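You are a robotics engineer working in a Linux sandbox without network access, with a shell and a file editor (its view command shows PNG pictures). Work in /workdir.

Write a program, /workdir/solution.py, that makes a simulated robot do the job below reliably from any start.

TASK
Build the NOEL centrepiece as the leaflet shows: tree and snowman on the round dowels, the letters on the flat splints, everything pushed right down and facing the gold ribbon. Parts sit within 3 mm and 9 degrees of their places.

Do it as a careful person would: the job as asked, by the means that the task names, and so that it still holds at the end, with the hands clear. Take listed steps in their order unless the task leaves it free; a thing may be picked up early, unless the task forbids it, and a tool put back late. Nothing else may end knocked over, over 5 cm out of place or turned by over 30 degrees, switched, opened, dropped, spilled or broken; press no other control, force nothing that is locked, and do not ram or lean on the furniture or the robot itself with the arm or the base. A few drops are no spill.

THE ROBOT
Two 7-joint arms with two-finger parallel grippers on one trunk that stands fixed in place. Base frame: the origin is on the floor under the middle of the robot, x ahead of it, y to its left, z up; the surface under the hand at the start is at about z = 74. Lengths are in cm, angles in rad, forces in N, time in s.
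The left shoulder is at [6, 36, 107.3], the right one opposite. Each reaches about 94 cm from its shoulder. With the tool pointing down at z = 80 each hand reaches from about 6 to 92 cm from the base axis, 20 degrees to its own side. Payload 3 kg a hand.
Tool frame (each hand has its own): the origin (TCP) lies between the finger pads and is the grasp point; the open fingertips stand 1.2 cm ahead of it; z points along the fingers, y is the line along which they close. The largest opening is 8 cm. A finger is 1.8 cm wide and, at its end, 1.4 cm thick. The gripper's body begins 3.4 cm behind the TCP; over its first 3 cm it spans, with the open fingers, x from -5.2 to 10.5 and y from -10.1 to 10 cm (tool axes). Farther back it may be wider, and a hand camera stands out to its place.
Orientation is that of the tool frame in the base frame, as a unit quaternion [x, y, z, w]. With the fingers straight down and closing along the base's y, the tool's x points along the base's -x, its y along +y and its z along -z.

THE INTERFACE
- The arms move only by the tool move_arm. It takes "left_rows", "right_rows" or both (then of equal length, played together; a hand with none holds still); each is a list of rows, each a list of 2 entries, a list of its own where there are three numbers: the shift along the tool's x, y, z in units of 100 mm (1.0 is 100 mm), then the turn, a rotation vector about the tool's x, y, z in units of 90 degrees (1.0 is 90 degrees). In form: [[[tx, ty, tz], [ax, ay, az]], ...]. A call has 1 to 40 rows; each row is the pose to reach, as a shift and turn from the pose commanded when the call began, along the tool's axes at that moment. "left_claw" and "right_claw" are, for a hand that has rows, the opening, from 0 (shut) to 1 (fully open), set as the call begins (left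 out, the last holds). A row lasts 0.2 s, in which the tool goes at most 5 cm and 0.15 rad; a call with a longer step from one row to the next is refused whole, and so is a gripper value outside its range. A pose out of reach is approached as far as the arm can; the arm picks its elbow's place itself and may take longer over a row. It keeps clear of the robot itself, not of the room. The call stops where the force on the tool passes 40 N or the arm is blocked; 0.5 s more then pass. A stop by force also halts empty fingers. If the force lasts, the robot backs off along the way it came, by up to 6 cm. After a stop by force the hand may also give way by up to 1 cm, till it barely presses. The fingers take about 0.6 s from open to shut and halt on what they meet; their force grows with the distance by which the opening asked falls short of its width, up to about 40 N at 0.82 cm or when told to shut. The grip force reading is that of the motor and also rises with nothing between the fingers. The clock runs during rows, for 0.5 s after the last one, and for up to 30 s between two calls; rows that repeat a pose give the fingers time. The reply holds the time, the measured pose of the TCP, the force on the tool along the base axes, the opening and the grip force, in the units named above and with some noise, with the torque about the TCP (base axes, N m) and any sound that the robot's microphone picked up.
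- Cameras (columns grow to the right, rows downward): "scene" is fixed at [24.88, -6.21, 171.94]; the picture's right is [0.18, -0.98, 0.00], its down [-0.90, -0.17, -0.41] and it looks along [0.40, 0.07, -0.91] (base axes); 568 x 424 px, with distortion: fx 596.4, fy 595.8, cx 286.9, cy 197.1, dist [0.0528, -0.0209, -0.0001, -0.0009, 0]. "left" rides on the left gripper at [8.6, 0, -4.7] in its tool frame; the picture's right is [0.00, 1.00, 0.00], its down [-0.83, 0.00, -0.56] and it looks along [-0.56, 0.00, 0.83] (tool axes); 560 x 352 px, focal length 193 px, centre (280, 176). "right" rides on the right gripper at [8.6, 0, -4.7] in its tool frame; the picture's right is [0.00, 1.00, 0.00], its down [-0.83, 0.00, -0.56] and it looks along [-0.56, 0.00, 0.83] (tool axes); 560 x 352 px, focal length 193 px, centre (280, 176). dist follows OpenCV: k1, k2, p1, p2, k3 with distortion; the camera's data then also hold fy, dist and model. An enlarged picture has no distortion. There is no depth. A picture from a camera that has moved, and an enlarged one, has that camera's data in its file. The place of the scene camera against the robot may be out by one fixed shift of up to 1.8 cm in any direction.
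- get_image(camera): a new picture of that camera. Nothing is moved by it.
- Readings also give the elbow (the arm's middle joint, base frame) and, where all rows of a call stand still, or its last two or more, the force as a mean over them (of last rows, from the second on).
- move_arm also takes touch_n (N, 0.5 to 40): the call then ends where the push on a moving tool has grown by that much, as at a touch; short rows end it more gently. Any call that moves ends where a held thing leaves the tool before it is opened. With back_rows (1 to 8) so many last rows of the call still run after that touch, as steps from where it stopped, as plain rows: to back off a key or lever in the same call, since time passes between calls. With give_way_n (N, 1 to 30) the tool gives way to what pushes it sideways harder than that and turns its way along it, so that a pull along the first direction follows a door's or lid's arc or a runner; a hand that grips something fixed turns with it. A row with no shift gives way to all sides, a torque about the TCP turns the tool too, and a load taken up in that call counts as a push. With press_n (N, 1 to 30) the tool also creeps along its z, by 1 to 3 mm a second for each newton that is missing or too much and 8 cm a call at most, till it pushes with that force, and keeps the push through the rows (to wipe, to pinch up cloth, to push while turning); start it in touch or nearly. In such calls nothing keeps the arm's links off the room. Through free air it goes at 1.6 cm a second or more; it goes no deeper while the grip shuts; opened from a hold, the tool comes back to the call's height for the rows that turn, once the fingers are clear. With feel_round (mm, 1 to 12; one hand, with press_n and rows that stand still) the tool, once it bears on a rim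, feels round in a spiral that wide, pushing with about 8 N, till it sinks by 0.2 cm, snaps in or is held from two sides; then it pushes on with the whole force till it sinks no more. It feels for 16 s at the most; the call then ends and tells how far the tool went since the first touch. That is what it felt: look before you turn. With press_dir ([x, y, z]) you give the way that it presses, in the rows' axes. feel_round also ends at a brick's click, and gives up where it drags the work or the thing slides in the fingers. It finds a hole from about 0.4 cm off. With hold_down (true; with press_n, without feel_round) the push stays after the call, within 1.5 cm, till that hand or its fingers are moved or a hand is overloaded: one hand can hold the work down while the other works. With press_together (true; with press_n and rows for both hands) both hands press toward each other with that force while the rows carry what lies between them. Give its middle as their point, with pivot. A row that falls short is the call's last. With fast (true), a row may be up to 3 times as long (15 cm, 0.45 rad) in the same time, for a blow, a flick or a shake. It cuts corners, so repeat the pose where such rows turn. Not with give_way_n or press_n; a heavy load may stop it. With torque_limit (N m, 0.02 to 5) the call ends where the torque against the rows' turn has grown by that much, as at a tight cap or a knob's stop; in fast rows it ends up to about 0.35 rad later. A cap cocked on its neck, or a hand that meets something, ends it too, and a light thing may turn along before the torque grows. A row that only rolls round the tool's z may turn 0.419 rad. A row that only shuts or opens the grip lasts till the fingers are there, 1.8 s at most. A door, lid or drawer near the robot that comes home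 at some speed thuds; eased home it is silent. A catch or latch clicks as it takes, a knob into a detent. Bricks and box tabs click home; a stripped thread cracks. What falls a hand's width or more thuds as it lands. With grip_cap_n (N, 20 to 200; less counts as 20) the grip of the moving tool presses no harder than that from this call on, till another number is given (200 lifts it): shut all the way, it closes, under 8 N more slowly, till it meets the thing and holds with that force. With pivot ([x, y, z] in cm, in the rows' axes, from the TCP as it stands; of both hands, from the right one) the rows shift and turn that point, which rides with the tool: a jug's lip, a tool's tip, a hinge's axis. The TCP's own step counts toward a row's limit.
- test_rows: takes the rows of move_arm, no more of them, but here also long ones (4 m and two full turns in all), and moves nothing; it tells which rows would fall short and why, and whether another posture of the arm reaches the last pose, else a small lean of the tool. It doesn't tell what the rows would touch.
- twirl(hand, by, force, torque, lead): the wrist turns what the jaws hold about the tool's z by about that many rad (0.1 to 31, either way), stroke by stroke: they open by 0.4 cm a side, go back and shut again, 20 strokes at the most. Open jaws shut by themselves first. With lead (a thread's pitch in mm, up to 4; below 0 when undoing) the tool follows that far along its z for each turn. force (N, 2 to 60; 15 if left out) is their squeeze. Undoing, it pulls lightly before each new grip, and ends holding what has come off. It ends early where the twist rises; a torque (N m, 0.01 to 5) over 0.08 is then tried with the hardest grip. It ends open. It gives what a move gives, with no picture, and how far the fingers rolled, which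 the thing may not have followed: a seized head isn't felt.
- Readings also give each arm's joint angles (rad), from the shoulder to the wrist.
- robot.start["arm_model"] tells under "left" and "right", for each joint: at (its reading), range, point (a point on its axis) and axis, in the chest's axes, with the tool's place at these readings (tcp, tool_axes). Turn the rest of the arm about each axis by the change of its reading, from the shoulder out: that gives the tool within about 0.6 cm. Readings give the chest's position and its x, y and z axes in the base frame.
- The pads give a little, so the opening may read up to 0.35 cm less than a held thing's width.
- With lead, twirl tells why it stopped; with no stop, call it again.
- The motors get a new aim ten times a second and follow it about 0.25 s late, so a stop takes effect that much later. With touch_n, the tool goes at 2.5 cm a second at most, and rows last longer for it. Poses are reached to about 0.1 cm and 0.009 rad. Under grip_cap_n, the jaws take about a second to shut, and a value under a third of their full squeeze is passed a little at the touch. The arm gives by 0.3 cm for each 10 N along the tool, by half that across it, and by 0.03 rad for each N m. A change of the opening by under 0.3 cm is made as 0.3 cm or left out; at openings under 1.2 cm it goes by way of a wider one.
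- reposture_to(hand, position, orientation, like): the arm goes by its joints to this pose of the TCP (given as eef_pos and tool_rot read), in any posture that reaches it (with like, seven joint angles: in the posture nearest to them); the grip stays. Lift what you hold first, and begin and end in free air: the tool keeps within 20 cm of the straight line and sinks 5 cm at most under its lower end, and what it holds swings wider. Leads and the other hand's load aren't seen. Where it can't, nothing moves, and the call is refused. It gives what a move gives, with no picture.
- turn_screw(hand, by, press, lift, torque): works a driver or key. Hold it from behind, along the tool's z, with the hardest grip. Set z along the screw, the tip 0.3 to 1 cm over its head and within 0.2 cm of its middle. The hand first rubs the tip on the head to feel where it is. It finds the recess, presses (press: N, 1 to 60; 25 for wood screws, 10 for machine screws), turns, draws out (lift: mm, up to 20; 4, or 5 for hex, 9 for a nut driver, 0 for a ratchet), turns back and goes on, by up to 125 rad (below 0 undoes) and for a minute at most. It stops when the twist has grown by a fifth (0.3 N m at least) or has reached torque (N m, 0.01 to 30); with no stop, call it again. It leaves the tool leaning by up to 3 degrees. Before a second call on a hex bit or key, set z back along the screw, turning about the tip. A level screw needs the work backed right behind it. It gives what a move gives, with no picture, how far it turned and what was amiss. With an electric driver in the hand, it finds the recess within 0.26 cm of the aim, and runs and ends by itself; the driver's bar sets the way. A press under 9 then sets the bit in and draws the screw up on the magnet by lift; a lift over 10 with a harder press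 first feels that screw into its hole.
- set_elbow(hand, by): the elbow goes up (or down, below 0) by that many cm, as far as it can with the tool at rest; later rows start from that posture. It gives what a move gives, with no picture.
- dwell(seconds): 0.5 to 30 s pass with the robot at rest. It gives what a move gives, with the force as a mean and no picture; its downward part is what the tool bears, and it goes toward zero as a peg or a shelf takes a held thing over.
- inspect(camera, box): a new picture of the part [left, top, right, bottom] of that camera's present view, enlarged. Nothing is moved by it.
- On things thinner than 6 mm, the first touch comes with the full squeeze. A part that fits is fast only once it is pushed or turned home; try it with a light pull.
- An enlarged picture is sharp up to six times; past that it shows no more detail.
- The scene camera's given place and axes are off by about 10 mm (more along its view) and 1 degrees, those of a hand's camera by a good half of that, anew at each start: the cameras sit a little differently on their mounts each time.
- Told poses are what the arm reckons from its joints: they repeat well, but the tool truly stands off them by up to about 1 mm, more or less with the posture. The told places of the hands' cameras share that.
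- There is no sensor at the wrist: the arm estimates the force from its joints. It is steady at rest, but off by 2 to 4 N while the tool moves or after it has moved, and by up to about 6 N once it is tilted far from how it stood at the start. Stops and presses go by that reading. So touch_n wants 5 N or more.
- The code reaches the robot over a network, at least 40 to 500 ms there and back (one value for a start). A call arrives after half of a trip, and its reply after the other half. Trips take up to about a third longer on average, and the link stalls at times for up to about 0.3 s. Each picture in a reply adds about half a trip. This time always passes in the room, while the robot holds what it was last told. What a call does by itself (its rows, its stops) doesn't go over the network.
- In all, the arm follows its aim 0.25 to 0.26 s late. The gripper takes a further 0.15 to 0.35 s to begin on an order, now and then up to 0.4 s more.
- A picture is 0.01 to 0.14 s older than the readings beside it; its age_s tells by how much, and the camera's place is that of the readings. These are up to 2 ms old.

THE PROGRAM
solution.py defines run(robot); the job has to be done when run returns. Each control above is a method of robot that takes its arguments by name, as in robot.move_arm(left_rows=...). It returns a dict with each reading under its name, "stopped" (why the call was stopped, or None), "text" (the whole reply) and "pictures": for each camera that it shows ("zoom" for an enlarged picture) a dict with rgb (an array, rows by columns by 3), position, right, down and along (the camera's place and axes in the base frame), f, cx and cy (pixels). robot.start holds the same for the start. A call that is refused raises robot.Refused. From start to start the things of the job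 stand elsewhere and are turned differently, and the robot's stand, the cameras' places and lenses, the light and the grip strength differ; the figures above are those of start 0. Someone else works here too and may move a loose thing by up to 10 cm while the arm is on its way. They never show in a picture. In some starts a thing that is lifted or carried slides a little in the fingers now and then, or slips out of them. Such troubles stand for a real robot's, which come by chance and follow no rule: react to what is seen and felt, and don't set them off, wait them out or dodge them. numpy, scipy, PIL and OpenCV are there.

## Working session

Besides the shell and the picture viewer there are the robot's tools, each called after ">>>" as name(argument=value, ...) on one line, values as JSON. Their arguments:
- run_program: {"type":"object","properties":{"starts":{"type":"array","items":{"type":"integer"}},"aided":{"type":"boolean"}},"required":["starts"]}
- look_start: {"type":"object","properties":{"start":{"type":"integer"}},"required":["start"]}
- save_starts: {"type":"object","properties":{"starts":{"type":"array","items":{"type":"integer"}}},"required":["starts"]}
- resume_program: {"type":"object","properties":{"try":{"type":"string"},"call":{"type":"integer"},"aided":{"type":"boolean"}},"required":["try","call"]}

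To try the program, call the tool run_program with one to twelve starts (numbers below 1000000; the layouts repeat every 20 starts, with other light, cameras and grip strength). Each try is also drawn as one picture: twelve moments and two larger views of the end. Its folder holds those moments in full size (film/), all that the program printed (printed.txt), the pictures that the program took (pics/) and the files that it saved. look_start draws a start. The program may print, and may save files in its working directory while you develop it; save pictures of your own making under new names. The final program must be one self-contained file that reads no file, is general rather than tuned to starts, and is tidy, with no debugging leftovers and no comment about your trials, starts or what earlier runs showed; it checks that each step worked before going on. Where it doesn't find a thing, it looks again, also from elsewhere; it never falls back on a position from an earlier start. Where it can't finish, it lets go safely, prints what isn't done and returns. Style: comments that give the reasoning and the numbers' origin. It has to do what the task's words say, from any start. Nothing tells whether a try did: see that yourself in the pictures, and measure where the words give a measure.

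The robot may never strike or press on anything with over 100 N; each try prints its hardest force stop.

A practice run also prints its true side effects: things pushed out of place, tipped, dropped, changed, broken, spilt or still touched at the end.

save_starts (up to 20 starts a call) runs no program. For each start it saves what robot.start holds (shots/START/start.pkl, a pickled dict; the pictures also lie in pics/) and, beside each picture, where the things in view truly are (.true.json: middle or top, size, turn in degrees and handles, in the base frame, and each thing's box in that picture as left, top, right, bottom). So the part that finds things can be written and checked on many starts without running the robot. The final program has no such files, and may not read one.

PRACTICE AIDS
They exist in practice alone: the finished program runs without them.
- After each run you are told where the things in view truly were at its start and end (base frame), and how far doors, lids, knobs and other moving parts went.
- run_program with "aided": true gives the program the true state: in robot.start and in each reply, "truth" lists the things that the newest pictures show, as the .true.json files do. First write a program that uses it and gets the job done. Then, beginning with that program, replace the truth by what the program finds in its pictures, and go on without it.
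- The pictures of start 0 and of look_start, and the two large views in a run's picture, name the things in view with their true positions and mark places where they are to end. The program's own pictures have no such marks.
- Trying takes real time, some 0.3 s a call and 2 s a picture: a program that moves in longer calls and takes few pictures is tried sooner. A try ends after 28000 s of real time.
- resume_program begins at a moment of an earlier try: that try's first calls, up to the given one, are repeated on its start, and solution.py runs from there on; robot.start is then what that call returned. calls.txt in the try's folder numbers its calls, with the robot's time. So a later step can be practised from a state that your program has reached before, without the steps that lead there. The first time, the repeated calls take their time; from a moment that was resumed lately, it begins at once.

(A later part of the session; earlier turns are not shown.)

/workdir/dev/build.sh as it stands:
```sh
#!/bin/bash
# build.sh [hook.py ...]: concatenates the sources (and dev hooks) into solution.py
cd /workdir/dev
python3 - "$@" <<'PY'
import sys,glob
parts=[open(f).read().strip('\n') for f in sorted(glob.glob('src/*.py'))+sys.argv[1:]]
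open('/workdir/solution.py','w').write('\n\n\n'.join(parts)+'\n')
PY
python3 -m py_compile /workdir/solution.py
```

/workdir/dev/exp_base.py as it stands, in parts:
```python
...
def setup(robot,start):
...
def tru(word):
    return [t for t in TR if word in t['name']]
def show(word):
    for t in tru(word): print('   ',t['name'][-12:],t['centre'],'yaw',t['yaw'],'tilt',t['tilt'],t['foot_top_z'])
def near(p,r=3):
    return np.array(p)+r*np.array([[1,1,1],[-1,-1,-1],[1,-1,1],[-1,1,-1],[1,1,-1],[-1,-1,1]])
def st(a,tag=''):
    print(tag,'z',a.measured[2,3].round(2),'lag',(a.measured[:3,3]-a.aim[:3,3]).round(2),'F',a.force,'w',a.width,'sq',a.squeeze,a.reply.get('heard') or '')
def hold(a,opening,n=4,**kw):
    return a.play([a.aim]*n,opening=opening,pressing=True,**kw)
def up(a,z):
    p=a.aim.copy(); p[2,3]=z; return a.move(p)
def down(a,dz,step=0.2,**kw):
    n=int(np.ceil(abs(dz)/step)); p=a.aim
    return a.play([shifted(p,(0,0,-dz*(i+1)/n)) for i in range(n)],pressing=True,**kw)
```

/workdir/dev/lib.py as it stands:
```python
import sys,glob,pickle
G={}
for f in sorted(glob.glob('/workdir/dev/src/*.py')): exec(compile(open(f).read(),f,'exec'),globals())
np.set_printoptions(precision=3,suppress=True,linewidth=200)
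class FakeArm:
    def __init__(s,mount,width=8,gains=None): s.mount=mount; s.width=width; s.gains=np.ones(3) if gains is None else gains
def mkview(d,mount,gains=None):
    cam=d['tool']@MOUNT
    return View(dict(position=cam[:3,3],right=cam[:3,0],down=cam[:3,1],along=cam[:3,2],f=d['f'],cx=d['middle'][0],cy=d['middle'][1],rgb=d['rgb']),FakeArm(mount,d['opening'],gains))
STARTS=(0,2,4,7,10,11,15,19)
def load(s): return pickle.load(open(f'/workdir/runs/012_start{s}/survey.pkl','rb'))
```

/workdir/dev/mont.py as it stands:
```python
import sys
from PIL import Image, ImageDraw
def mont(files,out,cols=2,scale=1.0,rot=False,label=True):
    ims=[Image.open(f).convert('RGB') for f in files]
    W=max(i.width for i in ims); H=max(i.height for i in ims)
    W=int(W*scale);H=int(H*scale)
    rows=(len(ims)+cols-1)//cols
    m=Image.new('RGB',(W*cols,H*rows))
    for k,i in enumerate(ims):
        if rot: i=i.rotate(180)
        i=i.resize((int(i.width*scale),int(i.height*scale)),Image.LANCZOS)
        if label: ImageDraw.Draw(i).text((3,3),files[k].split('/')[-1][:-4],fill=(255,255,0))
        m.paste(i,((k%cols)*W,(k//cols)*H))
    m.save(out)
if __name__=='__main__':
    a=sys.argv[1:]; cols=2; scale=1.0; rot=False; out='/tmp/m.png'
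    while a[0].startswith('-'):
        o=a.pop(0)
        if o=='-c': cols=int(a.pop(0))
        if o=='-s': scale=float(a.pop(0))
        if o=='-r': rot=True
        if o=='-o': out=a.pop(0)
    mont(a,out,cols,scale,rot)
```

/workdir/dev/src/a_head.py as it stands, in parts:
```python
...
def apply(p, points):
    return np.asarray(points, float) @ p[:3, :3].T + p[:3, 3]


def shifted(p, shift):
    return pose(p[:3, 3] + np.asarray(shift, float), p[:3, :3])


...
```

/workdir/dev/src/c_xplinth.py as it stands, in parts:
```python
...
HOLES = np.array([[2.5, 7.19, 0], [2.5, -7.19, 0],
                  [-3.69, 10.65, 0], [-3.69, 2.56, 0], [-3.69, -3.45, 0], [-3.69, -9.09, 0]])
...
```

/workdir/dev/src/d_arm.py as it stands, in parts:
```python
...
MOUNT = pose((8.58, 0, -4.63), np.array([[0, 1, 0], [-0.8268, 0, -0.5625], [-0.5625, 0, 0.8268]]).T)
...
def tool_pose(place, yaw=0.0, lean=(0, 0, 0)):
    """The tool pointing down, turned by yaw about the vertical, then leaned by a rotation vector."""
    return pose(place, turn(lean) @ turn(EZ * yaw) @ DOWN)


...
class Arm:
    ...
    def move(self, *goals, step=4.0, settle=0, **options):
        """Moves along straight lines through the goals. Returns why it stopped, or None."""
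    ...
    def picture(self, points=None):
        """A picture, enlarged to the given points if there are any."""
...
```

View /tmp/m.png

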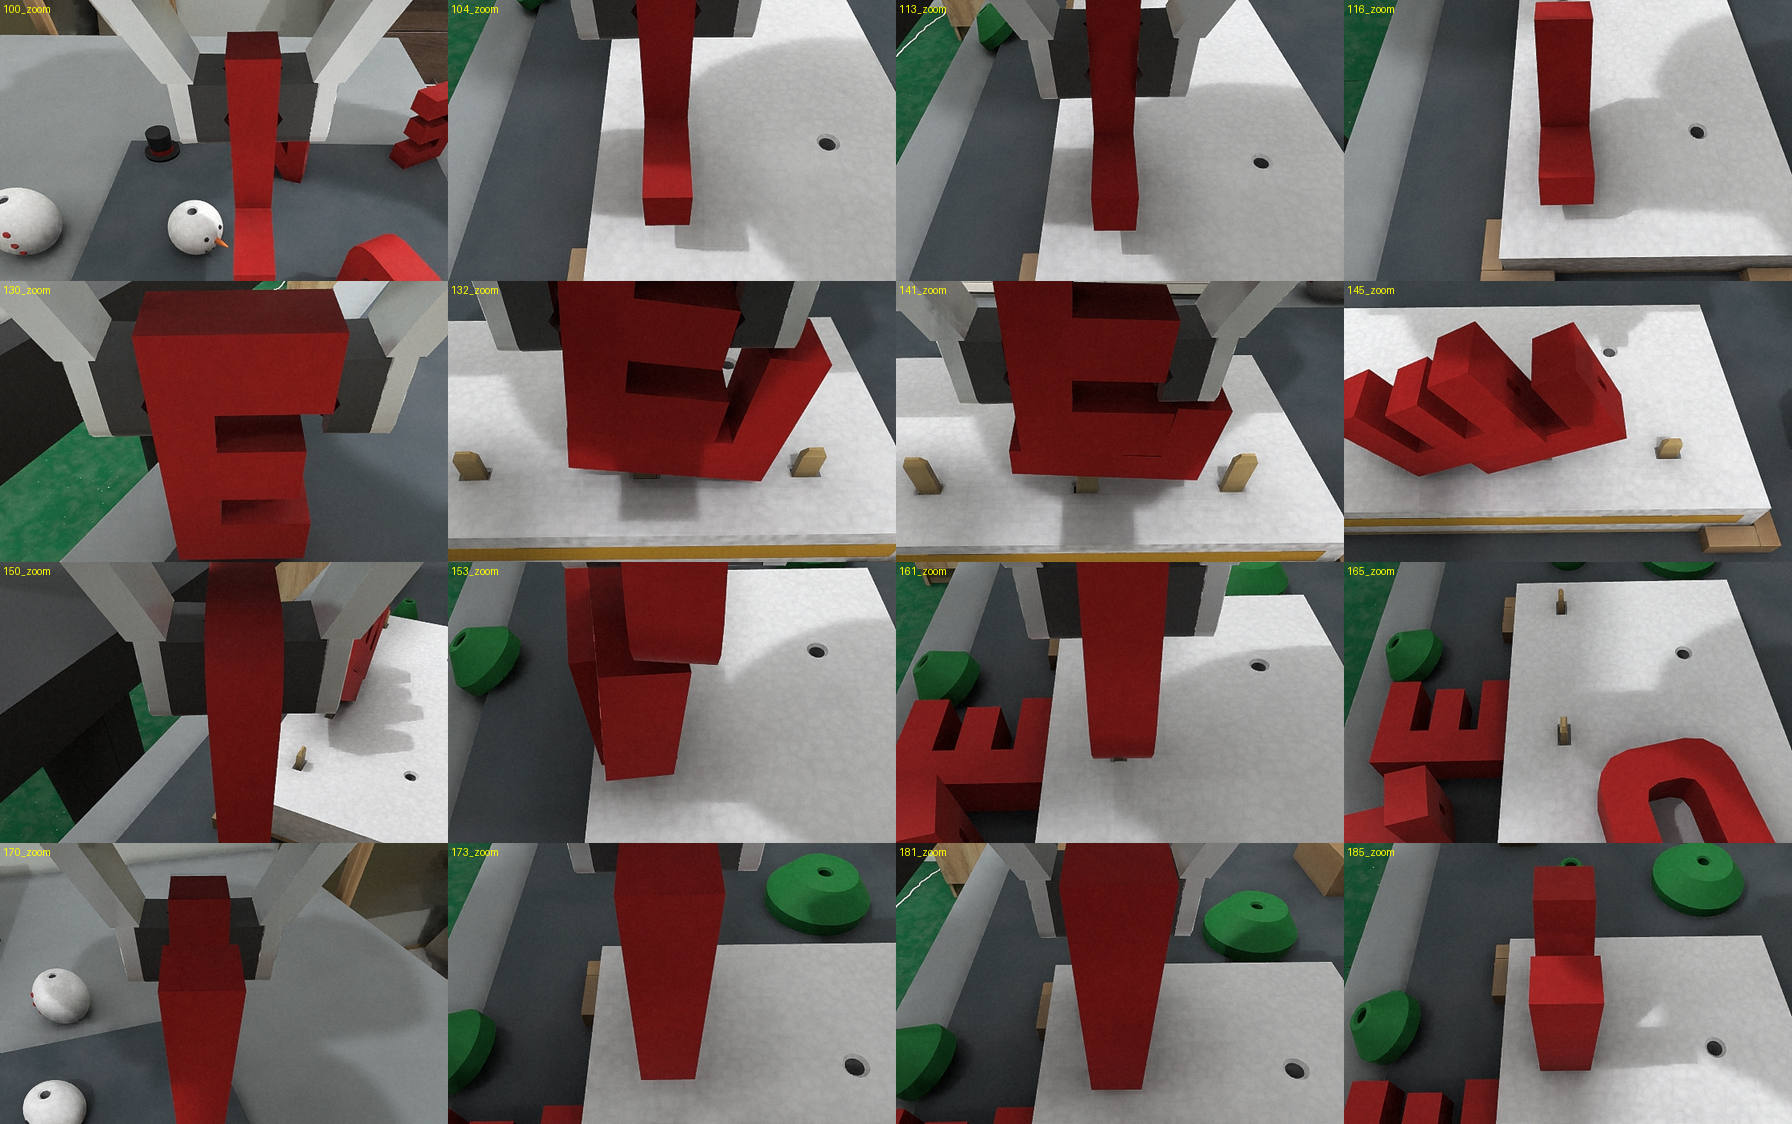

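```bash
cd /workdir
cat > dev/exp3.py <<'E'
def top_of(a,h):
    a.picture(near(h+(0,0,5),6))
    c=min((np.array(t['centre']) for t in tru('dowel')),key=lambda c:np.linalg.norm(c[:2]-h[:2]))
    return np.r_[h[:2]+(c[:2]-h[:2])*(10.9-1)/(5.45-1)*0.8,86.5]
def run(robot):
    (L,R),D=setup(robot,4)
    P=L.plinth
    for k,c in enumerate(((59.15,15.0),(59.05,18.9))):
        L.move(tool_pose((*c,100),-np.pi/2),tool_pose((*c,84.5),-np.pi/2),opening=3,settle=1)
        hold(L,0); up(L,99)
        h=apply(P,HOLES[k])
        L.move(tool_pose((*h[:2],99),-np.pi/2),tool_pose((*h[:2],88),-np.pi/2),settle=1)
        down(L,2.7); st(L,'dowel'); hold(L,3); up(L,95)
    def stack(a,name,c,foot,size,gz,yaw,squash,h,goalyaw,depth):
        a.move(shifted(a.aim,(0,0,95-a.aim[2,3])),tool_pose((*c,95),yaw),opening=min(size+1.6,8))
        a.move(tool_pose((*c,foot+gz),yaw),settle=1)
        for d in squash:
            hold(a,size-d,6); print('  ',d,a.width,a.squeeze,end=';')
        print()
        up(a,92); a.picture(near(a.aim[:3,3]-(0,0,1),3))
        why=a.move(tool_pose((h[0]+3,h[1],87.3+gz),goalyaw),settle=1)
        t=top_of(a,h)
        a.move(tool_pose((t[0],t[1],86.8+gz),goalyaw),settle=1); a.picture(near(t,3))
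        for i in range(int(depth/0.6)):
            down(a,0.6); print('  lag',(a.measured[:3,3]-a.aim[:3,3]).round(2),a.force[2],end='')
        print(); a.picture(near(t,3))
        hold(a,min(size+1.6,8)); st(a,name); up(a,93); a.picture(near(h+(0,0,4),6)); show(name)
    h=apply(P,HOLES[0])
    stack(L,'largest',(50.8,9.0),74.9,5.4,1.3,-np.pi/2,(.3,.6,.9),h,-np.pi/2,3.0)
    stack(L,'large g',(34.9,27.8),74.9,4.4,1.3,0,(.3,.6,.9),h,0,3.0)
    stack(L,'smallest',(42.8,8.8),74.9,2.5,1.3,0,(.3,.6),h,0,3.0)
    stack(L,'star',(62.3,13.7),74.9,1.0,3.4,np.radians(97-180),(1.0,),h,-np.pi/2,2.4)
    L.move(tool_pose((36,44,108)))
    h=apply(R.plinth,HOLES[1])
    stack(R,'body',(68.3,-35.5),74.0,4.7,2.4,np.radians(-165+180),(.3,.6,.9),h,np.pi/2,4.2)
    stack(R,'head',(54.7,-34.7),74.9,3.7,1.9,np.radians(-124+90),(.3,.6,.9),h,0,3.6)
    stack(R,'hat',(60.2,-46.2),74.9,2.1,1.7,0,(.3,.6,.9),h,0,1.8)
E
dev/build.sh exp_base.py exp3.py
```

```text
(no output)
```

>>> resume_program(try="013_start4", call=70, aided=true)

```text
start 4: the program ran to its end; ended at 302 s after 152 calls; force stops 1, the hardest at 40 N; side effects: none; picture: runs/015_start4/film.png
truly, at the start (base frame, cm): round bamboo dowel middle [59.1, 18.9, 80.4], turned -90.0 degrees; round bamboo dowel middle [59.1, 15.0, 80.4], turned -90.0 degrees; flat bamboo splint middle [39.3, 21.8, 76.5], turned -90.0 degrees; flat bamboo splint middle [39.3, 19.2, 76.5], turned -90.0 degrees; largest green tree tier middle [50.8, 9.0, 75.9], turned -90.0 degrees; large green tree tier middle [34.9, 27.8, 75.9], turned 79.0 degrees; small green tree tier middle [33.3, -0.6, 75.7], turned -169.0 degrees; smallest green tree tier middle [42.8, 8.8, 75.9], turned -90.0 degrees; gold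 tree star middle [62.3, 13.7, 77.1], turned 97.0 degrees; snowman body middle [68.3, -35.5, 76.2], turned -165.0 degrees; snowman head middle [54.7, -34.7, 76.6], turned -124.0 degrees; black snowman hat middle [60.2, -46.2, 75.9], turned 101.0 degrees; red letter n middle [49.2, -43.6, 78.0], turned 164.0 degrees; red letter o middle [43.5, -29.1, 78.0], turned -63.0 degrees; red letter e middle [35.9, -46.1, 78.0], turned 28.0 degrees; red letter l middle [50.8, -27.9, 78.0], turned 93.0 degrees
truly, at the end (base frame, cm): round bamboo dowel middle [48.5, -17.0, 81.0], turned -91.0 degrees; round bamboo dowel middle [48.6, -2.8, 81.0], turned -90.0 degrees; flat bamboo splint middle [42.2, -19.0, 77.2], turned -90.0 degrees; flat bamboo splint middle [42.2, -13.4, 77.2], turned -90.0 degrees; flat bamboo splint middle [42.2, -7.4, 77.2], turned -90.0 degrees; flat bamboo splint middle [42.2, 0.7, 77.2], turned -90.0 degrees; largest green tree tier middle [48.5, -2.8, 78.7], turned -90.0 degrees; large green tree tier middle [34.8, 27.9, 75.9], turned 89.0 degrees; small green tree tier middle [33.3, -0.6, 75.7], turned -169.0 degrees; smallest green tree tier middle [48.6, -2.8, 80.7], turned -90.0 degrees; gold tree star middle [48.8, -2.9, 87.6], turned 90.0 degrees; snowman body middle [68.7, -35.4, 76.2], turned -165.0 degrees; snowman head middle [53.9, -14.5, 76.7], turned -159.0 degrees; black snowman hat middle [48.6, -16.9, 86.4], turned 100.0 degrees; red letter n middle [49.2, -43.6, 78.0], turned 164.0 degrees; red letter o middle [43.5, -29.1, 78.0], turned -63.0 degrees
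dowel z 85.16 lag [ 0.08  0.1  -0.12] F [ 0.9  0.9 -0.1] w 0.54 sq 22.9 
dowel z 85.25 lag [ 0.08 -0.02 -0.02] F [0.8 0.  1.6] w 0.54 sq 23.5 
   0.3 5.0 2.3;   0.6 4.86 2.8;   0.9 4.36 3.9;
  lag [ 0.01  0.01 -0.03] -0.3  lag [ 0.01 -0.04  0.14] 4.8  lag [-0.02  0.05 -0.03] -0.3  lag [0.   0.04 0.06] 0.8  lag [-0.02  0.02 -0.01] 0.2
largest z 85.1 lag [-0.02  0.02  0.  ] F [ 0.6 -0.1  0.3] w 7.02 sq 0.0 
    en tree tier [48.4, -2.7, 78.7] yaw -90.0 tilt 0 [77.7, 79.7]
   0.3 3.96 3.1;   0.6 3.31 10.2;   0.9 2.99 11.6;
  lag [-0.01 -0.01  0.02] -0.2  lag [-0.03 -0.03 -0.  ] 1.1  lag [-0.05 -0.06 -0.  ] 0.6  lag [-0.   -0.04  0.04] 0.4  lag [-0.04 -0.01  0.02] 0.8
large g z 85.11 lag [-0.05 -0.    0.01] F [ 0.3 -0.2  0.9] w 6.05 sq 0.1 
    en tree tier [34.8, 27.8, 75.9] yaw 89.0 tilt 0 [74.9, 76.9]
   0.3 1.69 11.6;   0.6 2.02 3.5;
  lag [-0.01  0.01  0.01] 1.5  lag [ 0.02 -0.01  0.02] 0.7  lag [ 0.   -0.01  0.04] 1.0  lag [ 0.02 -0.02 -0.01] 1.7  lag [ 0.   -0.03 -0.  ] 0.2
smallest z 85.1 lag [-0.01 -0.03  0.01] F [ 1.2 -0.2  0.3] w 4.07 sq 0.1 
    en tree tier [48.4, -2.7, 80.7] yaw -90.0 tilt 0 [79.7, 81.7]
   1.0 0.97 23.2;
  lag [ 0.04  0.   -0.04] 1.5  lag [ 0.01  0.   -0.02] 2.1  lag [ 0.16 -0.13  0.41] 8.0  lag [ 0.28 -0.25  0.9 ] 17.7
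star z 88.83 lag [ 0.31 -0.25  1.05] F [ 0.7  0.7 -0.1] w 2.59 sq 0.1 
    ld tree star [48.8, -2.9, 87.6] yaw 90.0 tilt 4 [85.3, 90.0]
   0.3 3.67 5.4;   0.6 3.96 1.1;   0.9 3.31 10.8;
  lag [ 0.01 -0.02  0.03] 1.0  lag [0.01 0.01 0.03] 1.6  lag [ 0.01 -0.03 -0.02] 1.8  lag [ 0.04 -0.01 -0.  ] 1.2  lag [ 0.03 -0.03 -0.04] 1.9  lag [-0.04  0.04 -0.01] 0.9  lag [ 0.02 -0.04  0.03] 2.0
body z 85.04 lag [ 0.03 -0.05  0.04] F [-1.2  0.   2. ] w 6.3 sq 0.1 
    snowman body [68.7, -35.4, 76.2] yaw -165.0 tilt 0 [74.0, 78.5]
   0.3 3.38 2.1;   0.6 4.1 0.0;   0.9 2.66 3.7;
  lag [ 0.08 -0.02  0.05] 1.3  lag [-0.01  0.   -0.  ] 1.4  lag [ 0.04  0.   -0.01] 2.5  lag [ 0.01  0.01 -0.03] -0.3  lag [-0.    0.03 -0.02] -0.7  lag [-0.01  0.01 -0.02] -0.5
head z 85.1 lag [-0.01  0.01 -0.01] F [ 1.4  0.3 -0.5] w 5.33 sq 0.1 
    snowman head [53.9, -14.5, 76.7] yaw -159.0 tilt 65 [74.3, 79.1]
   0.3 1.48 13.5;   0.6 1.66 6.8;   0.9 1.48 11.6;
  lag [ 0.02 -0.02  0.02] 1.1  lag [ 0.01 -0.01 -0.05] 0.1  lag [0.15 0.04 0.27] 6.6
hat z 87.07 lag [0.16 0.07 0.37] F [-0.9 -0.6 -0.7] w 3.67 sq 0.1 
     snowman hat [48.6, -16.9, 86.4] yaw 100.0 tilt 2 [85.3, 87.6]
```

```bash
cd /workdir; head -c 1500 runs/015_start4/printed.txt; P=runs/015_start4/pics; ls $P/*zoom.png | wc -l; python3 dev/mont.py -r -c 5 -s 0.62 -o /tmp/m.png $(ls $P/*zoom.png | tail -35)
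```

```text
dowel z 85.16 lag [ 0.08  0.1  -0.12] F [ 0.9  0.9 -0.1] w 0.54 sq 22.9 
dowel z 85.25 lag [ 0.08 -0.02 -0.02] F [0.8 0.  1.6] w 0.54 sq 23.5 
   0.3 5.0 2.3;   0.6 4.86 2.8;   0.9 4.36 3.9;
  lag [ 0.01  0.01 -0.03] -0.3  lag [ 0.01 -0.04  0.14] 4.8  lag [-0.02  0.05 -0.03] -0.3  lag [0.   0.04 0.06] 0.8  lag [-0.02  0.02 -0.01] 0.2
largest z 85.1 lag [-0.02  0.02  0.  ] F [ 0.6 -0.1  0.3] w 7.02 sq 0.0 
    en tree tier [48.4, -2.7, 78.7] yaw -90.0 tilt 0 [77.7, 79.7]
   0.3 3.96 3.1;   0.6 3.31 10.2;   0.9 2.99 11.6;
  lag [-0.01 -0.01  0.02] -0.2  lag [-0.03 -0.03 -0.  ] 1.1  lag [-0.05 -0.06 -0.  ] 0.6  lag [-0.   -0.04  0.04] 0.4  lag [-0.04 -0.01  0.02] 0.8
large g z 85.11 lag [-0.05 -0.    0.01] F [ 0.3 -0.2  0.9] w 6.05 sq 0.1 
    en tree tier [34.8, 27.8, 75.9] yaw 89.0 tilt 0 [74.9, 76.9]
   0.3 1.69 11.6;   0.6 2.02 3.5;
  lag [-0.01  0.01  0.01] 1.5  lag [ 0.02 -0.01  0.02] 0.7  lag [ 0.   -0.01  0.04] 1.0  lag [ 0.02 -0.02 -0.01] 1.7  lag [ 0.   -0.03 -0.  ] 0.2
smallest z 85.1 lag [-0.01 -0.03  0.01] F [ 1.2 -0.2  0.3] w 4.07 sq 0.1 
    en tree tier [48.4, -2.7, 80.7] yaw -90.0 tilt 0 [79.7, 81.7]
   1.0 0.97 23.2;
  lag [ 0.04  0.   -0.04] 1.5  lag [ 0.01  0.   -0.02] 2.1  lag [ 0.16 -0.13  0.41] 8.0  lag [ 0.28 -0.25  0.9 ] 17.7
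star z 88.83 lag [ 0.31 -0.25  1.05] F [ 0.7  0.7 -0.1] w 2.59 sq 0.1 
    ld tree star [48.8, -2.9, 87.6] yaw 90.0 tilt 4 [85.3, 90.0]
   0.3 3.67 5.4;   0.6 3.96 1.1;   0.9 3.31 10.8;
  lag [ 0.01 -0.02  0.03] 1.0  lag [0.01 0.01 35
```

View /tmp/m.png

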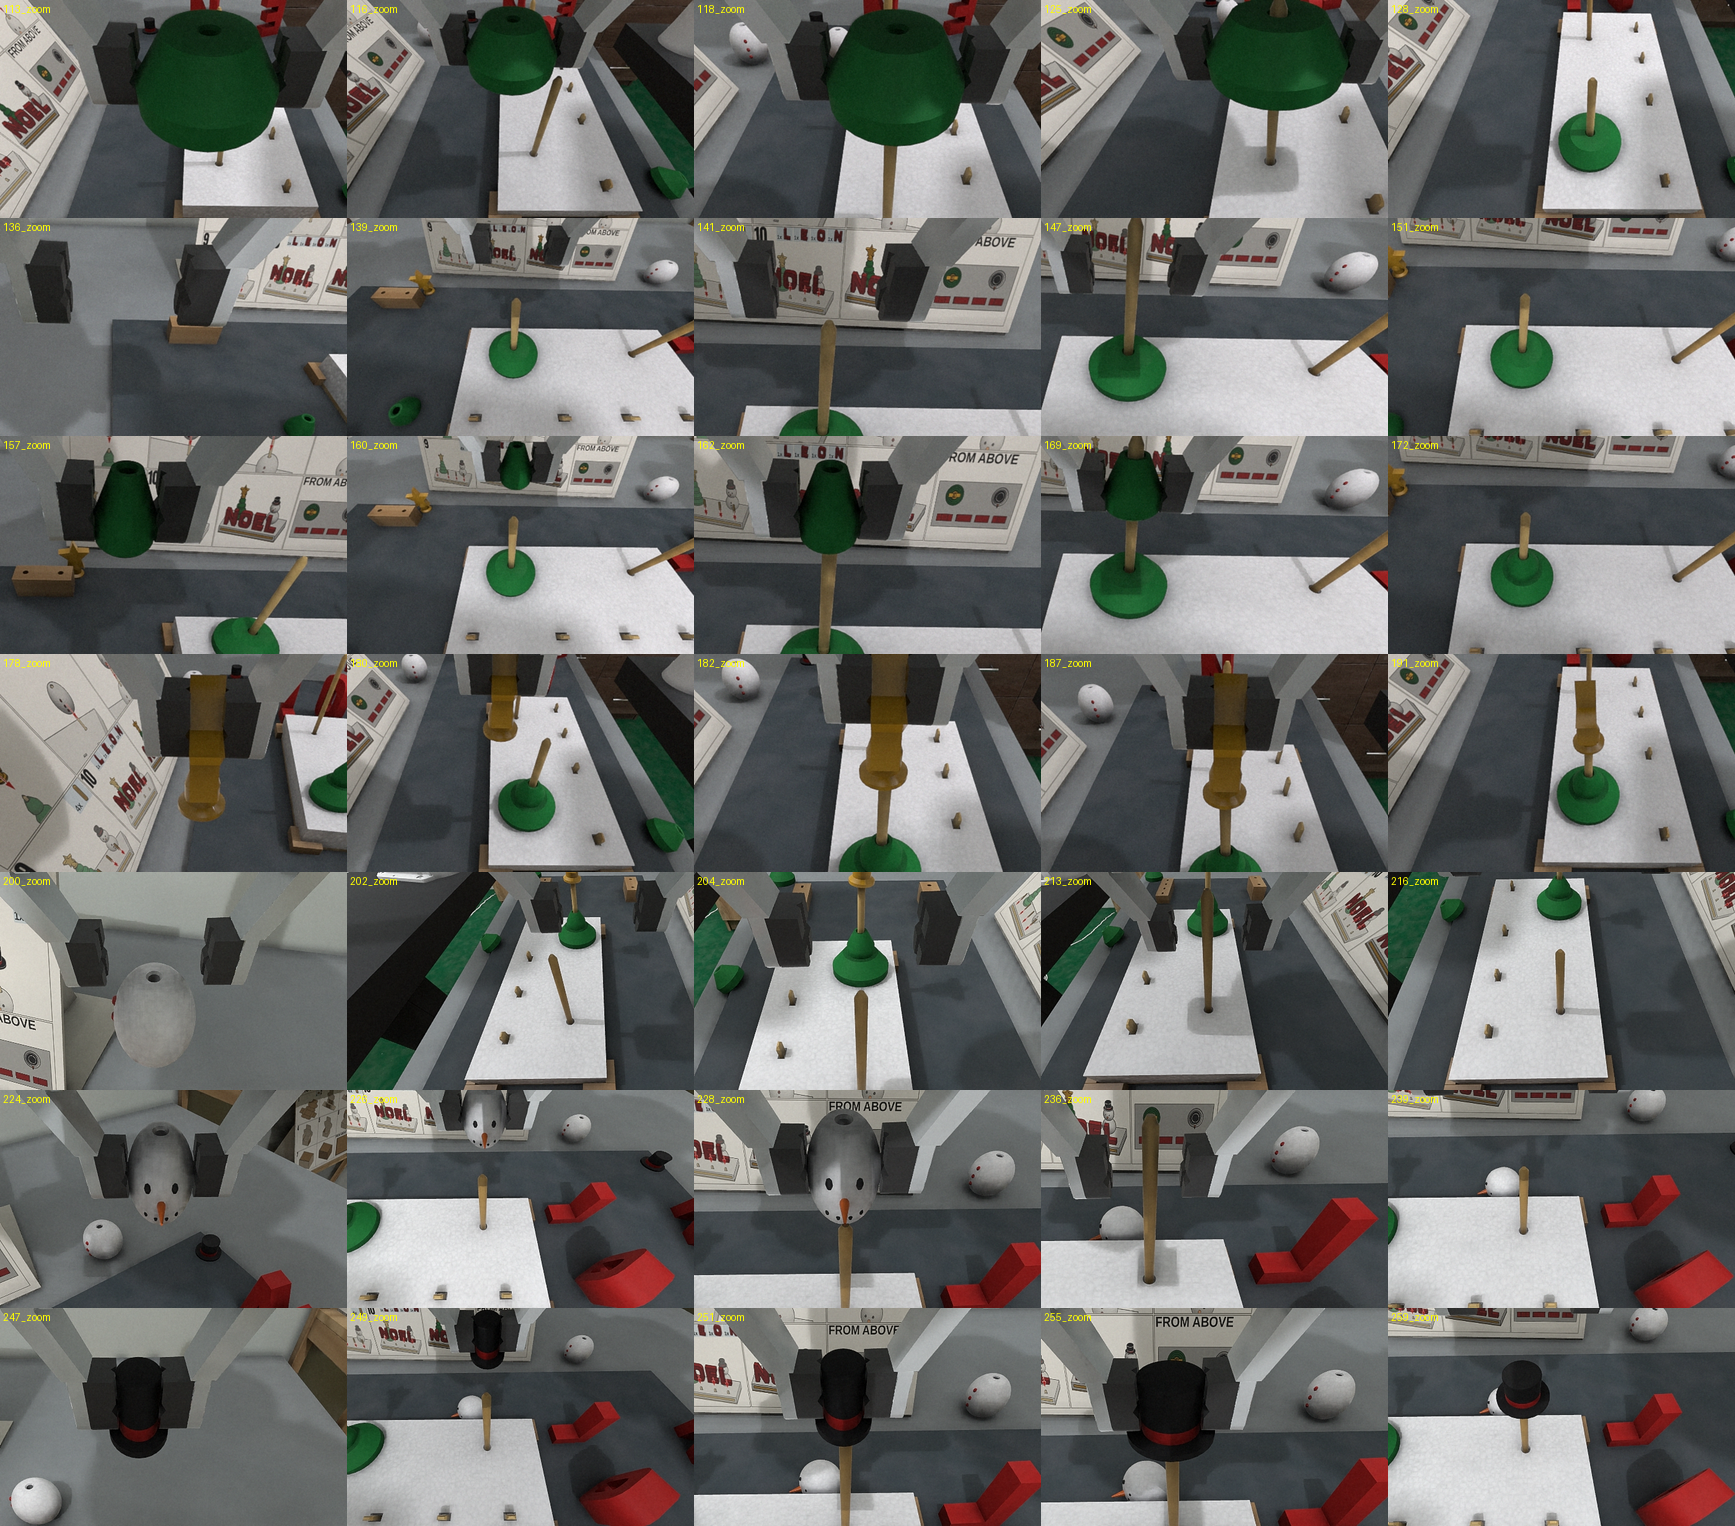

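```bash
cd /workdir; cat > dev/exp4.py <<'E'
def run(robot):
    (L,R),D=setup(robot,4)
    def test(a,name,c,foot,size,gz,yaw):
        a.move(shifted(a.aim,(0,0,95-a.aim[2,3])),tool_pose((*c,95),yaw),opening=min(size+1.6,8))
        g=tool_pose((*c,foot+gz),yaw)
        a.move(g,settle=1)
        for mode,o,kw in (('pos1.0',size-1.0,dict(grip_cap_n=200)),('cap20',0,dict(grip_cap_n=20)),('full',0,dict(grip_cap_n=200))):
            print(name,mode,end=': ')
            hold(a,o,3,**kw); print(a.width,a.squeeze,end=' | ')
            for i in range(3):
                hold(a,None,2); print(a.width,a.squeeze,end=' | ')
            why=a.move(shifted(g,(0,0,4))); print('up',a.width,a.squeeze,why and why[:60])
            a.picture(near(a.aim[:3,3]-(0,0,1),3))
            a.move(g,step=1); hold(a,min(size+1.6,8))
    test(L,'large',(34.9,27.8),74.9,4.4,1.3,0)
    test(L,'smallest',(42.8,8.8),74.9,2.5,1.3,0)
    L.move(shifted(L.aim,(0,0,15)),tool_pose((36,44,108)))
    test(R,'body',(68.3,-35.5),74.0,4.7,2.25,np.radians(-165+180))
    test(R,'head',(54.7,-34.7),74.9,3.7,1.75,np.radians(-124+90))
    test(R,'hat',(60.2,-46.2),74.9,2.1,1.6,0)
    test(R,'O',(43.5,-29.1),74.9,2.0,5.3,np.radians(-63))
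E
dev/build.sh exp_base.py exp4.py
```

```text
(no output)
```

>>> resume_program(try="013_start4", call=70, aided=true)

```text
start 4: the program ran to its end; ended at 304 s after 157 calls; force stops 1, the hardest at 40 N; side effects: none; picture: runs/016_start4/film.png
truly, at the start (base frame, cm): round bamboo dowel middle [59.1, 18.9, 80.4], turned -90.0 degrees; round bamboo dowel middle [59.1, 15.0, 80.4], turned -90.0 degrees; flat bamboo splint middle [39.3, 21.8, 76.5], turned -90.0 degrees; flat bamboo splint middle [39.3, 19.2, 76.5], turned -90.0 degrees; largest green tree tier middle [50.8, 9.0, 75.9], turned -90.0 degrees; large green tree tier middle [34.9, 27.8, 75.9], turned 79.0 degrees; small green tree tier middle [33.3, -0.6, 75.7], turned -169.0 degrees; smallest green tree tier middle [42.8, 8.8, 75.9], turned -90.0 degrees; gold tree star middle [62.3, 13.7, 77.1], turned 97.0 degrees; snowman body middle [68.3, -35.5, 76.2], turned -165.0 degrees; snowman head middle [54.7, -34.7, 76.6], turned -124.0 degrees; black snowman hat middle [60.2, -46.2, 75.9], turned 101.0 degrees; red letter n middle [49.2, -43.6, 78.0], turned 164.0 degrees; red letter o middle [43.5, -29.1, 78.0], turned -63.0 degrees; red letter e middle [35.9, -46.1, 78.0], turned 28.0 degrees; red letter l middle [50.8, -27.9, 78.0], turned 93.0 degrees
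truly, at the end (base frame, cm): round bamboo dowel middle [59.0, 18.9, 80.4], turned -90.0 degrees; round bamboo dowel middle [59.2, 15.0, 80.3], turned -90.0 degrees; flat bamboo splint middle [42.3, -19.1, 77.2], turned -90.0 degrees; flat bamboo splint middle [42.2, -13.4, 77.2], turned -90.0 degrees; largest green tree tier middle [50.8, 9.0, 75.9], turned -90.0 degrees; large green tree tier middle [33.7, 28.1, 75.8], turned 88.0 degrees; small green tree tier middle [33.3, -0.6, 75.8], turned -169.0 degrees; smallest green tree tier middle [42.7, 8.8, 75.9], turned -90.0 degrees; gold tree star middle [62.3, 13.7, 77.1], turned 97.0 degrees; snowman body middle [66.9, -35.8, 76.2], turned -167.0 degrees; snowman head middle [54.7, -34.7, 76.6], turned -124.0 degrees; black snowman hat middle [60.2, -46.2, 75.9], turned 101.0 degrees; red letter n middle [48.0, -47.5, 75.9], turned 164.0 degrees; red letter o middle [43.5, -29.1, 78.0], turned -63.0 degrees; red letter e middle [35.9, -46.1, 78.0], turned 28.0 degrees; red letter l middle [50.8, -27.9, 78.0], turned 93.0 degrees
large pos1.0: 3.02 13.6 | 3.53 5.3 | 3.53 5.5 | 3.53 5.8 | up 3.53 6.0 None
large cap20: 2.95 15.9 | 2.81 15.4 | 2.81 15.5 | 2.81 15.3 | up 2.81 15.5 None
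large full: 2.66 21.6 | 2.66 21.3 | 2.66 21.4 | 2.66 21.2 | up 2.66 21.4 None
smallest pos1.0: 1.73 9.8 | 1.73 9.9 | 1.73 9.8 | 1.73 9.9 | up 1.73 10.0 None
smallest cap20: 1.51 19.2 | 1.51 19.3 | 1.51 18.4 | 1.51 18.7 | up 1.51 18.5 None
smallest full: 1.48 23.0 | 1.48 22.5 | 1.48 23.0 | 1.48 22.6 | up 1.48 22.8 None
body pos1.0: 3.78 1.6 | 3.82 2.0 | 3.78 1.1 | 3.67 2.5 | up 3.67 2.3 None
body cap20: 2.81 16.6 | 2.45 16.6 | 2.41 16.4 | 2.41 16.0 | up 2.41 16.6 None
body full: 2.34 20.7 | 2.3 21.1 | 2.3 20.6 | 2.3 21.1 | up 2.3 21.0 None
head pos1.0: 2.56 2.9 | 2.81 3.0 | 2.77 3.4 | 2.77 2.6 | up 2.77 3.1 None
head cap20: 2.16 8.4 | 1.84 16.7 | 1.84 16.7 | 1.84 16.8 | up 1.84 16.6 None
head full: 1.76 21.5 | 1.76 21.3 | 1.76 20.9 | 1.76 21.1 | up 1.76 21.5 None
hat pos1.0: 1.44 13.4 | 1.44 13.3 | 1.44 13.1 | 1.44 13.3 | up 1.44 13.0 None
hat cap20: 1.33 22.7 | 1.3 22.6 | 1.3 23.4 | 1.3 23.1 | up 1.3 23.2 None
hat full: 1.3 22.9 | 1.3 23.4 | 1.3 22.8 | 1.3 23.0 | up 1.3 22.9 None
O pos1.0: 1.15 9.0 | 1.15 9.2 | 1.15 8.9 | 1.15 8.2 | up 1.15 8.6 None
O cap20: 1.01 18.0 | 1.01 17.7 | 1.01 18.1 | 1.01 18.3 | up 1.01 17.7 None
O full: 0.97 23.6 | 0.97 23.0 | 0.97 23.1 | 0.97 22.3 | up 0.97 22.1 None
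```

```bash
cd /workdir; P=runs/016_start4/pics; python3 dev/mont.py -r -c 6 -s 0.5 -o /tmp/m.png $(ls $P/*zoom.png | tail -18)
```

```text
(no output)
```

View /tmp/m.png

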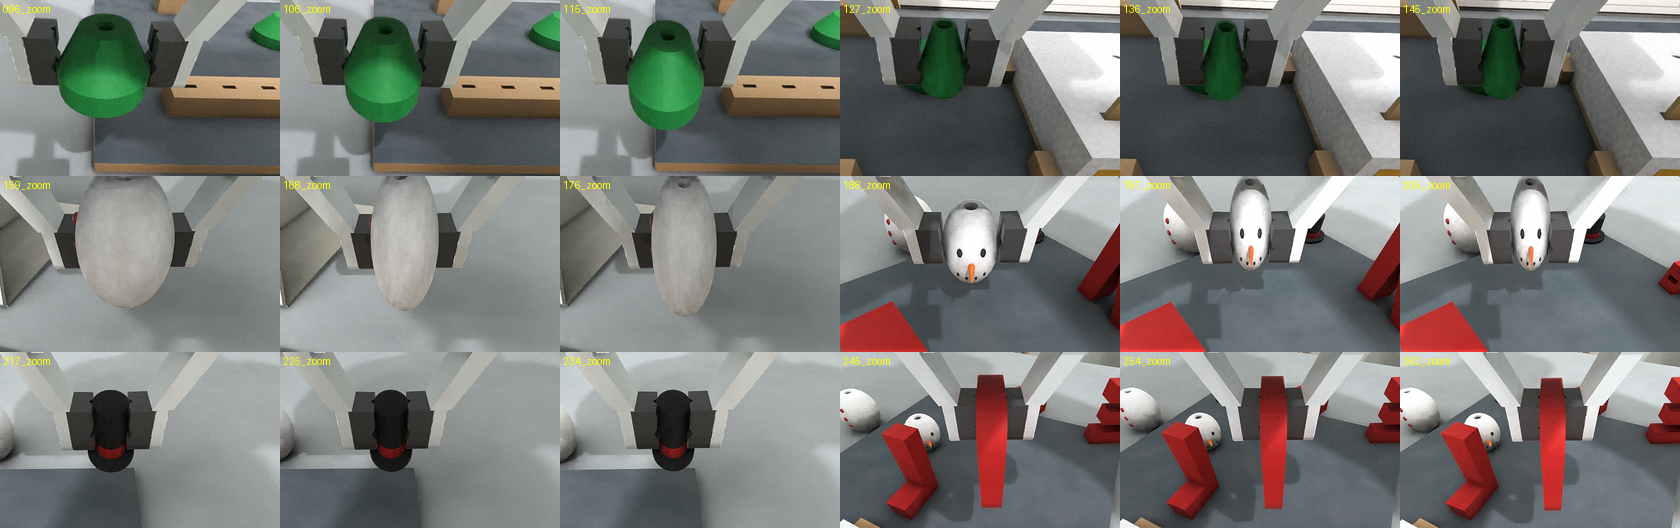

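```bash
cd /workdir
P=runs/009_start0/pics; python3 dev/mont.py -c 3 -s 1.0 -o /tmp/m.png $P/010_*.png $P/029_*.png $P/048_*.png $P/067_*.png runs/010_start0/pics/010_*.png $P/086_*.png
```

```text
(no output)
```

View /tmp/m.png

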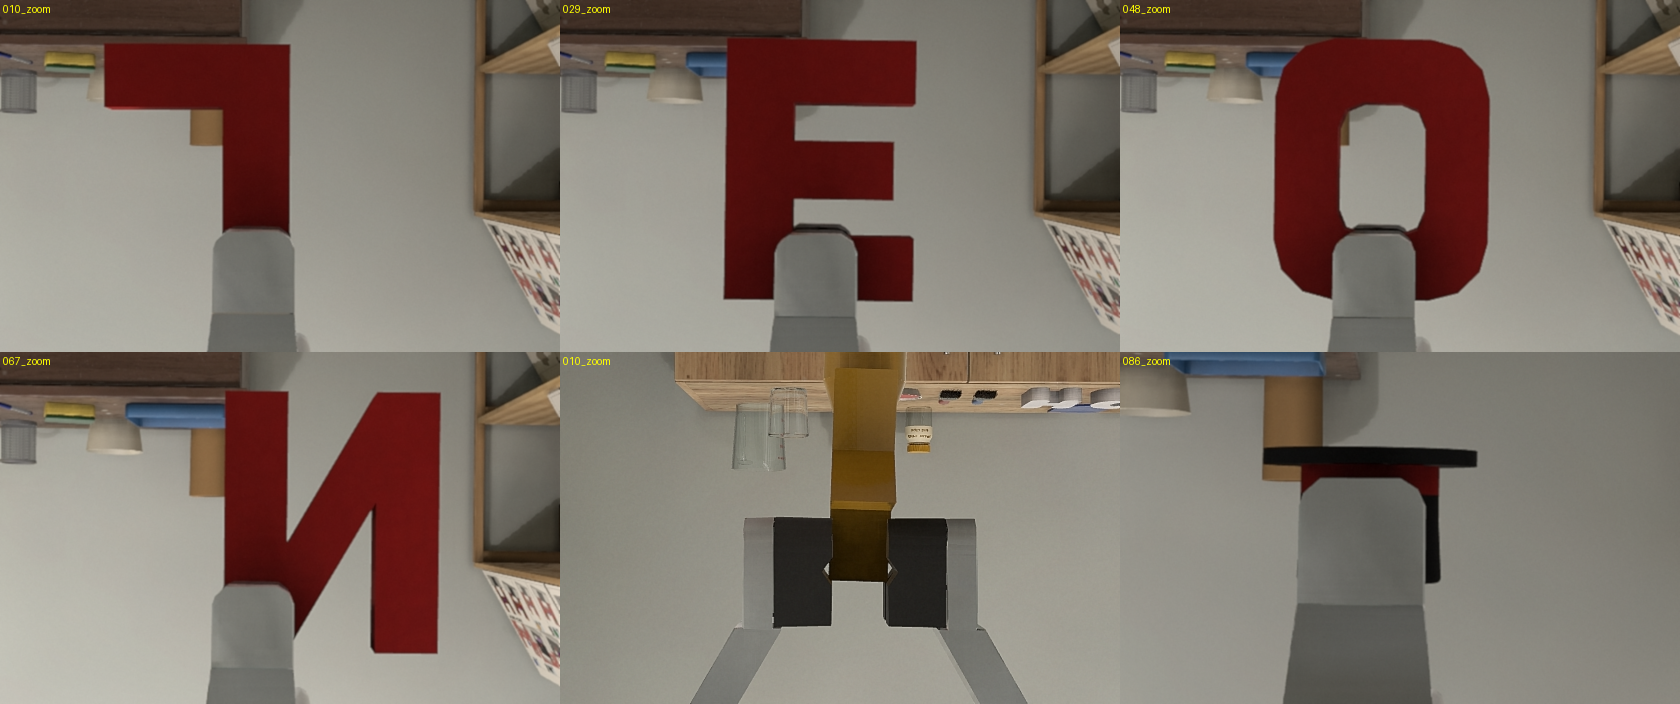

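```bash
cd /workdir; cat > dev/exp5.py <<'E'
def viewpoint(target, distance, yaw, slant):
    tool = tool_pose((0, 0, 0), yaw)
    sight = tool[:3, :3] @ (-np.sin(slant),0,np.cos(slant))
    return shifted(tool, target - sight * distance - tool[:3, :3] @ MOUNT[:3, 3])
def run(robot):
    (L,R),D=setup(robot,4)
    out={}
    def pack(v): return dict(tool=v.tool,f=v.f,middle=v.middle,rgb=v.rgb,opening=v.opening)
    def ring(a,name,c,r,extra=0):
        c=np.array(c,float); out[name]=[]
        away=c-a.shoulder; mid=np.arctan2(away[1],away[0])-a.side*0.785
        ys=np.linspace(-2.6,2.6,6)*(1 if len(out)%2 else -1)
        for i,y in enumerate(ys):
            sl=(0.55,0.85)[i%2]
            g=viewpoint(c,(13.5+extra)/np.cos(sl),mid+y,sl)
            if i==0: a.move(shifted(a.aim,(0,0,94-a.aim[2,3])),shifted(g,(0,0,94-g[2,3])))
            why=a.move(g,settle=1,touch_n=None) if 0 else a.move(g,settle=1)
            if why: print(name,why)
            out[name].append(pack(a.picture(c+r*np.r_[np.eye(3),-np.eye(3)])))
    R.move(tool_pose((36,-44,112)))
    for n,c,r,e in (('largest',(50.8,9,75.9),3.6,4),('smallest',(42.8,8.8,75.9),2,0),('small',(33.3,-.6,75.7),2.5,0),('large',(34.9,27.8,75.9),3,0),('star',(62.3,13.7,77.1),3,3),('splint',(39.3,21.8,77),2,0),('srack',(39.3,17.9,76),7,0),('dowel',(59.1,18.9,81),6.5,0),('drack',(59.1,17,76),5,4),('plinth',(45.9,-10,77),15,3)):
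        ring(L,n,c,r,e)
    L.move(shifted(L.aim,(0,0,10)),tool_pose((36,44,112)))
    for n,c,r,e in (('body',(68.3,-35.5,76.2),3.2,2),('head',(54.7,-34.7,76.6),3.2,1),('hat',(60.2,-46.2,75.9),2.4,1),('N',(49.2,-43.6,78),4.6,0),('O',(43.5,-29.1,78),4.6,0),('E',(35.9,-46.1,78),4.6,0),('L',(50.8,-27.9,78),4.6,0)):
        ring(R,n,c,r,e)
    pickle.dump(out,open('rings.pkl','wb'))
E
dev/build.sh exp_base.py exp5.py
```

```text
(no output)
```

>>> run_program(starts=[4])

```text
start 4: the program ran to its end; ended at 327 s after 225 calls; force stops 0; side effects: none; picture: runs/017_start4/film.png
truly, at the start (base frame, cm): round bamboo dowel middle [59.1, 18.9, 80.4], turned -90.0 degrees; round bamboo dowel middle [59.1, 15.0, 80.4], turned -90.0 degrees; flat bamboo splint middle [39.3, 21.8, 76.5], turned -90.0 degrees; flat bamboo splint middle [39.3, 19.2, 76.5], turned -90.0 degrees; largest green tree tier middle [50.8, 9.0, 75.9], turned -90.0 degrees; large green tree tier middle [34.9, 27.8, 75.9], turned 79.0 degrees; small green tree tier middle [33.3, -0.6, 75.7], turned -169.0 degrees; smallest green tree tier middle [42.8, 8.8, 75.9], turned -90.0 degrees; gold tree star middle [62.3, 13.7, 77.1], turned 97.0 degrees; snowman body middle [68.3, -35.5, 76.2], turned -165.0 degrees; snowman head middle [54.7, -34.7, 76.6], turned -124.0 degrees; black snowman hat middle [60.2, -46.2, 75.9], turned 101.0 degrees; red letter n middle [49.2, -43.6, 78.0], turned 164.0 degrees; red letter o middle [43.5, -29.1, 78.0], turned -63.0 degrees; red letter e middle [35.9, -46.1, 78.0], turned 28.0 degrees; red letter l middle [50.8, -27.9, 78.0], turned 93.0 degrees
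truly, at the end (base frame, cm): round bamboo dowel middle [59.1, 18.9, 80.4], turned -90.0 degrees; round bamboo dowel middle [59.1, 15.0, 80.4], turned -90.0 degrees; flat bamboo splint middle [39.3, 21.8, 76.5], turned -90.0 degrees; flat bamboo splint middle [39.3, 19.2, 76.5], turned -90.0 degrees; largest green tree tier middle [50.8, 9.0, 75.9], turned -90.0 degrees; large green tree tier middle [34.9, 27.8, 75.9], turned 79.0 degrees; small green tree tier middle [33.3, -0.6, 75.7], turned -169.0 degrees; smallest green tree tier middle [42.8, 8.8, 75.9], turned -90.0 degrees; gold tree star middle [62.3, 13.7, 77.1], turned 97.0 degrees; snowman body middle [68.3, -35.5, 76.2], turned -165.0 degrees; snowman head middle [54.7, -34.7, 76.6], turned -124.0 degrees; black snowman hat middle [60.2, -46.2, 75.9], turned 101.0 degrees; red letter n middle [49.2, -43.6, 78.0], turned 164.0 degrees; red letter o middle [43.5, -29.1, 78.0], turned -63.0 degrees; red letter e middle [35.9, -46.1, 78.0], turned 28.0 degrees; red letter l middle [50.8, -27.9, 78.0], turned 93.0 degrees
large fell short
star fell short
E fell short
```

```bash
cd /workdir; python3 - <<'E'
import pickle,numpy as np
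from PIL import Image
D=pickle.load(open('runs/017_start4/rings.pkl','rb'))
rows=[]
for n in ('star','body','head','hat','splint','small'):
    rows.append(np.hstack([v['rgb'][::-1,::-1][:,115:445] for v in D[n]]))
Image.fromarray(np.vstack(rows)).resize((1584,1690),Image.LANCZOS).save('/tmp/m.png')
E
```

```text
(no output)
```

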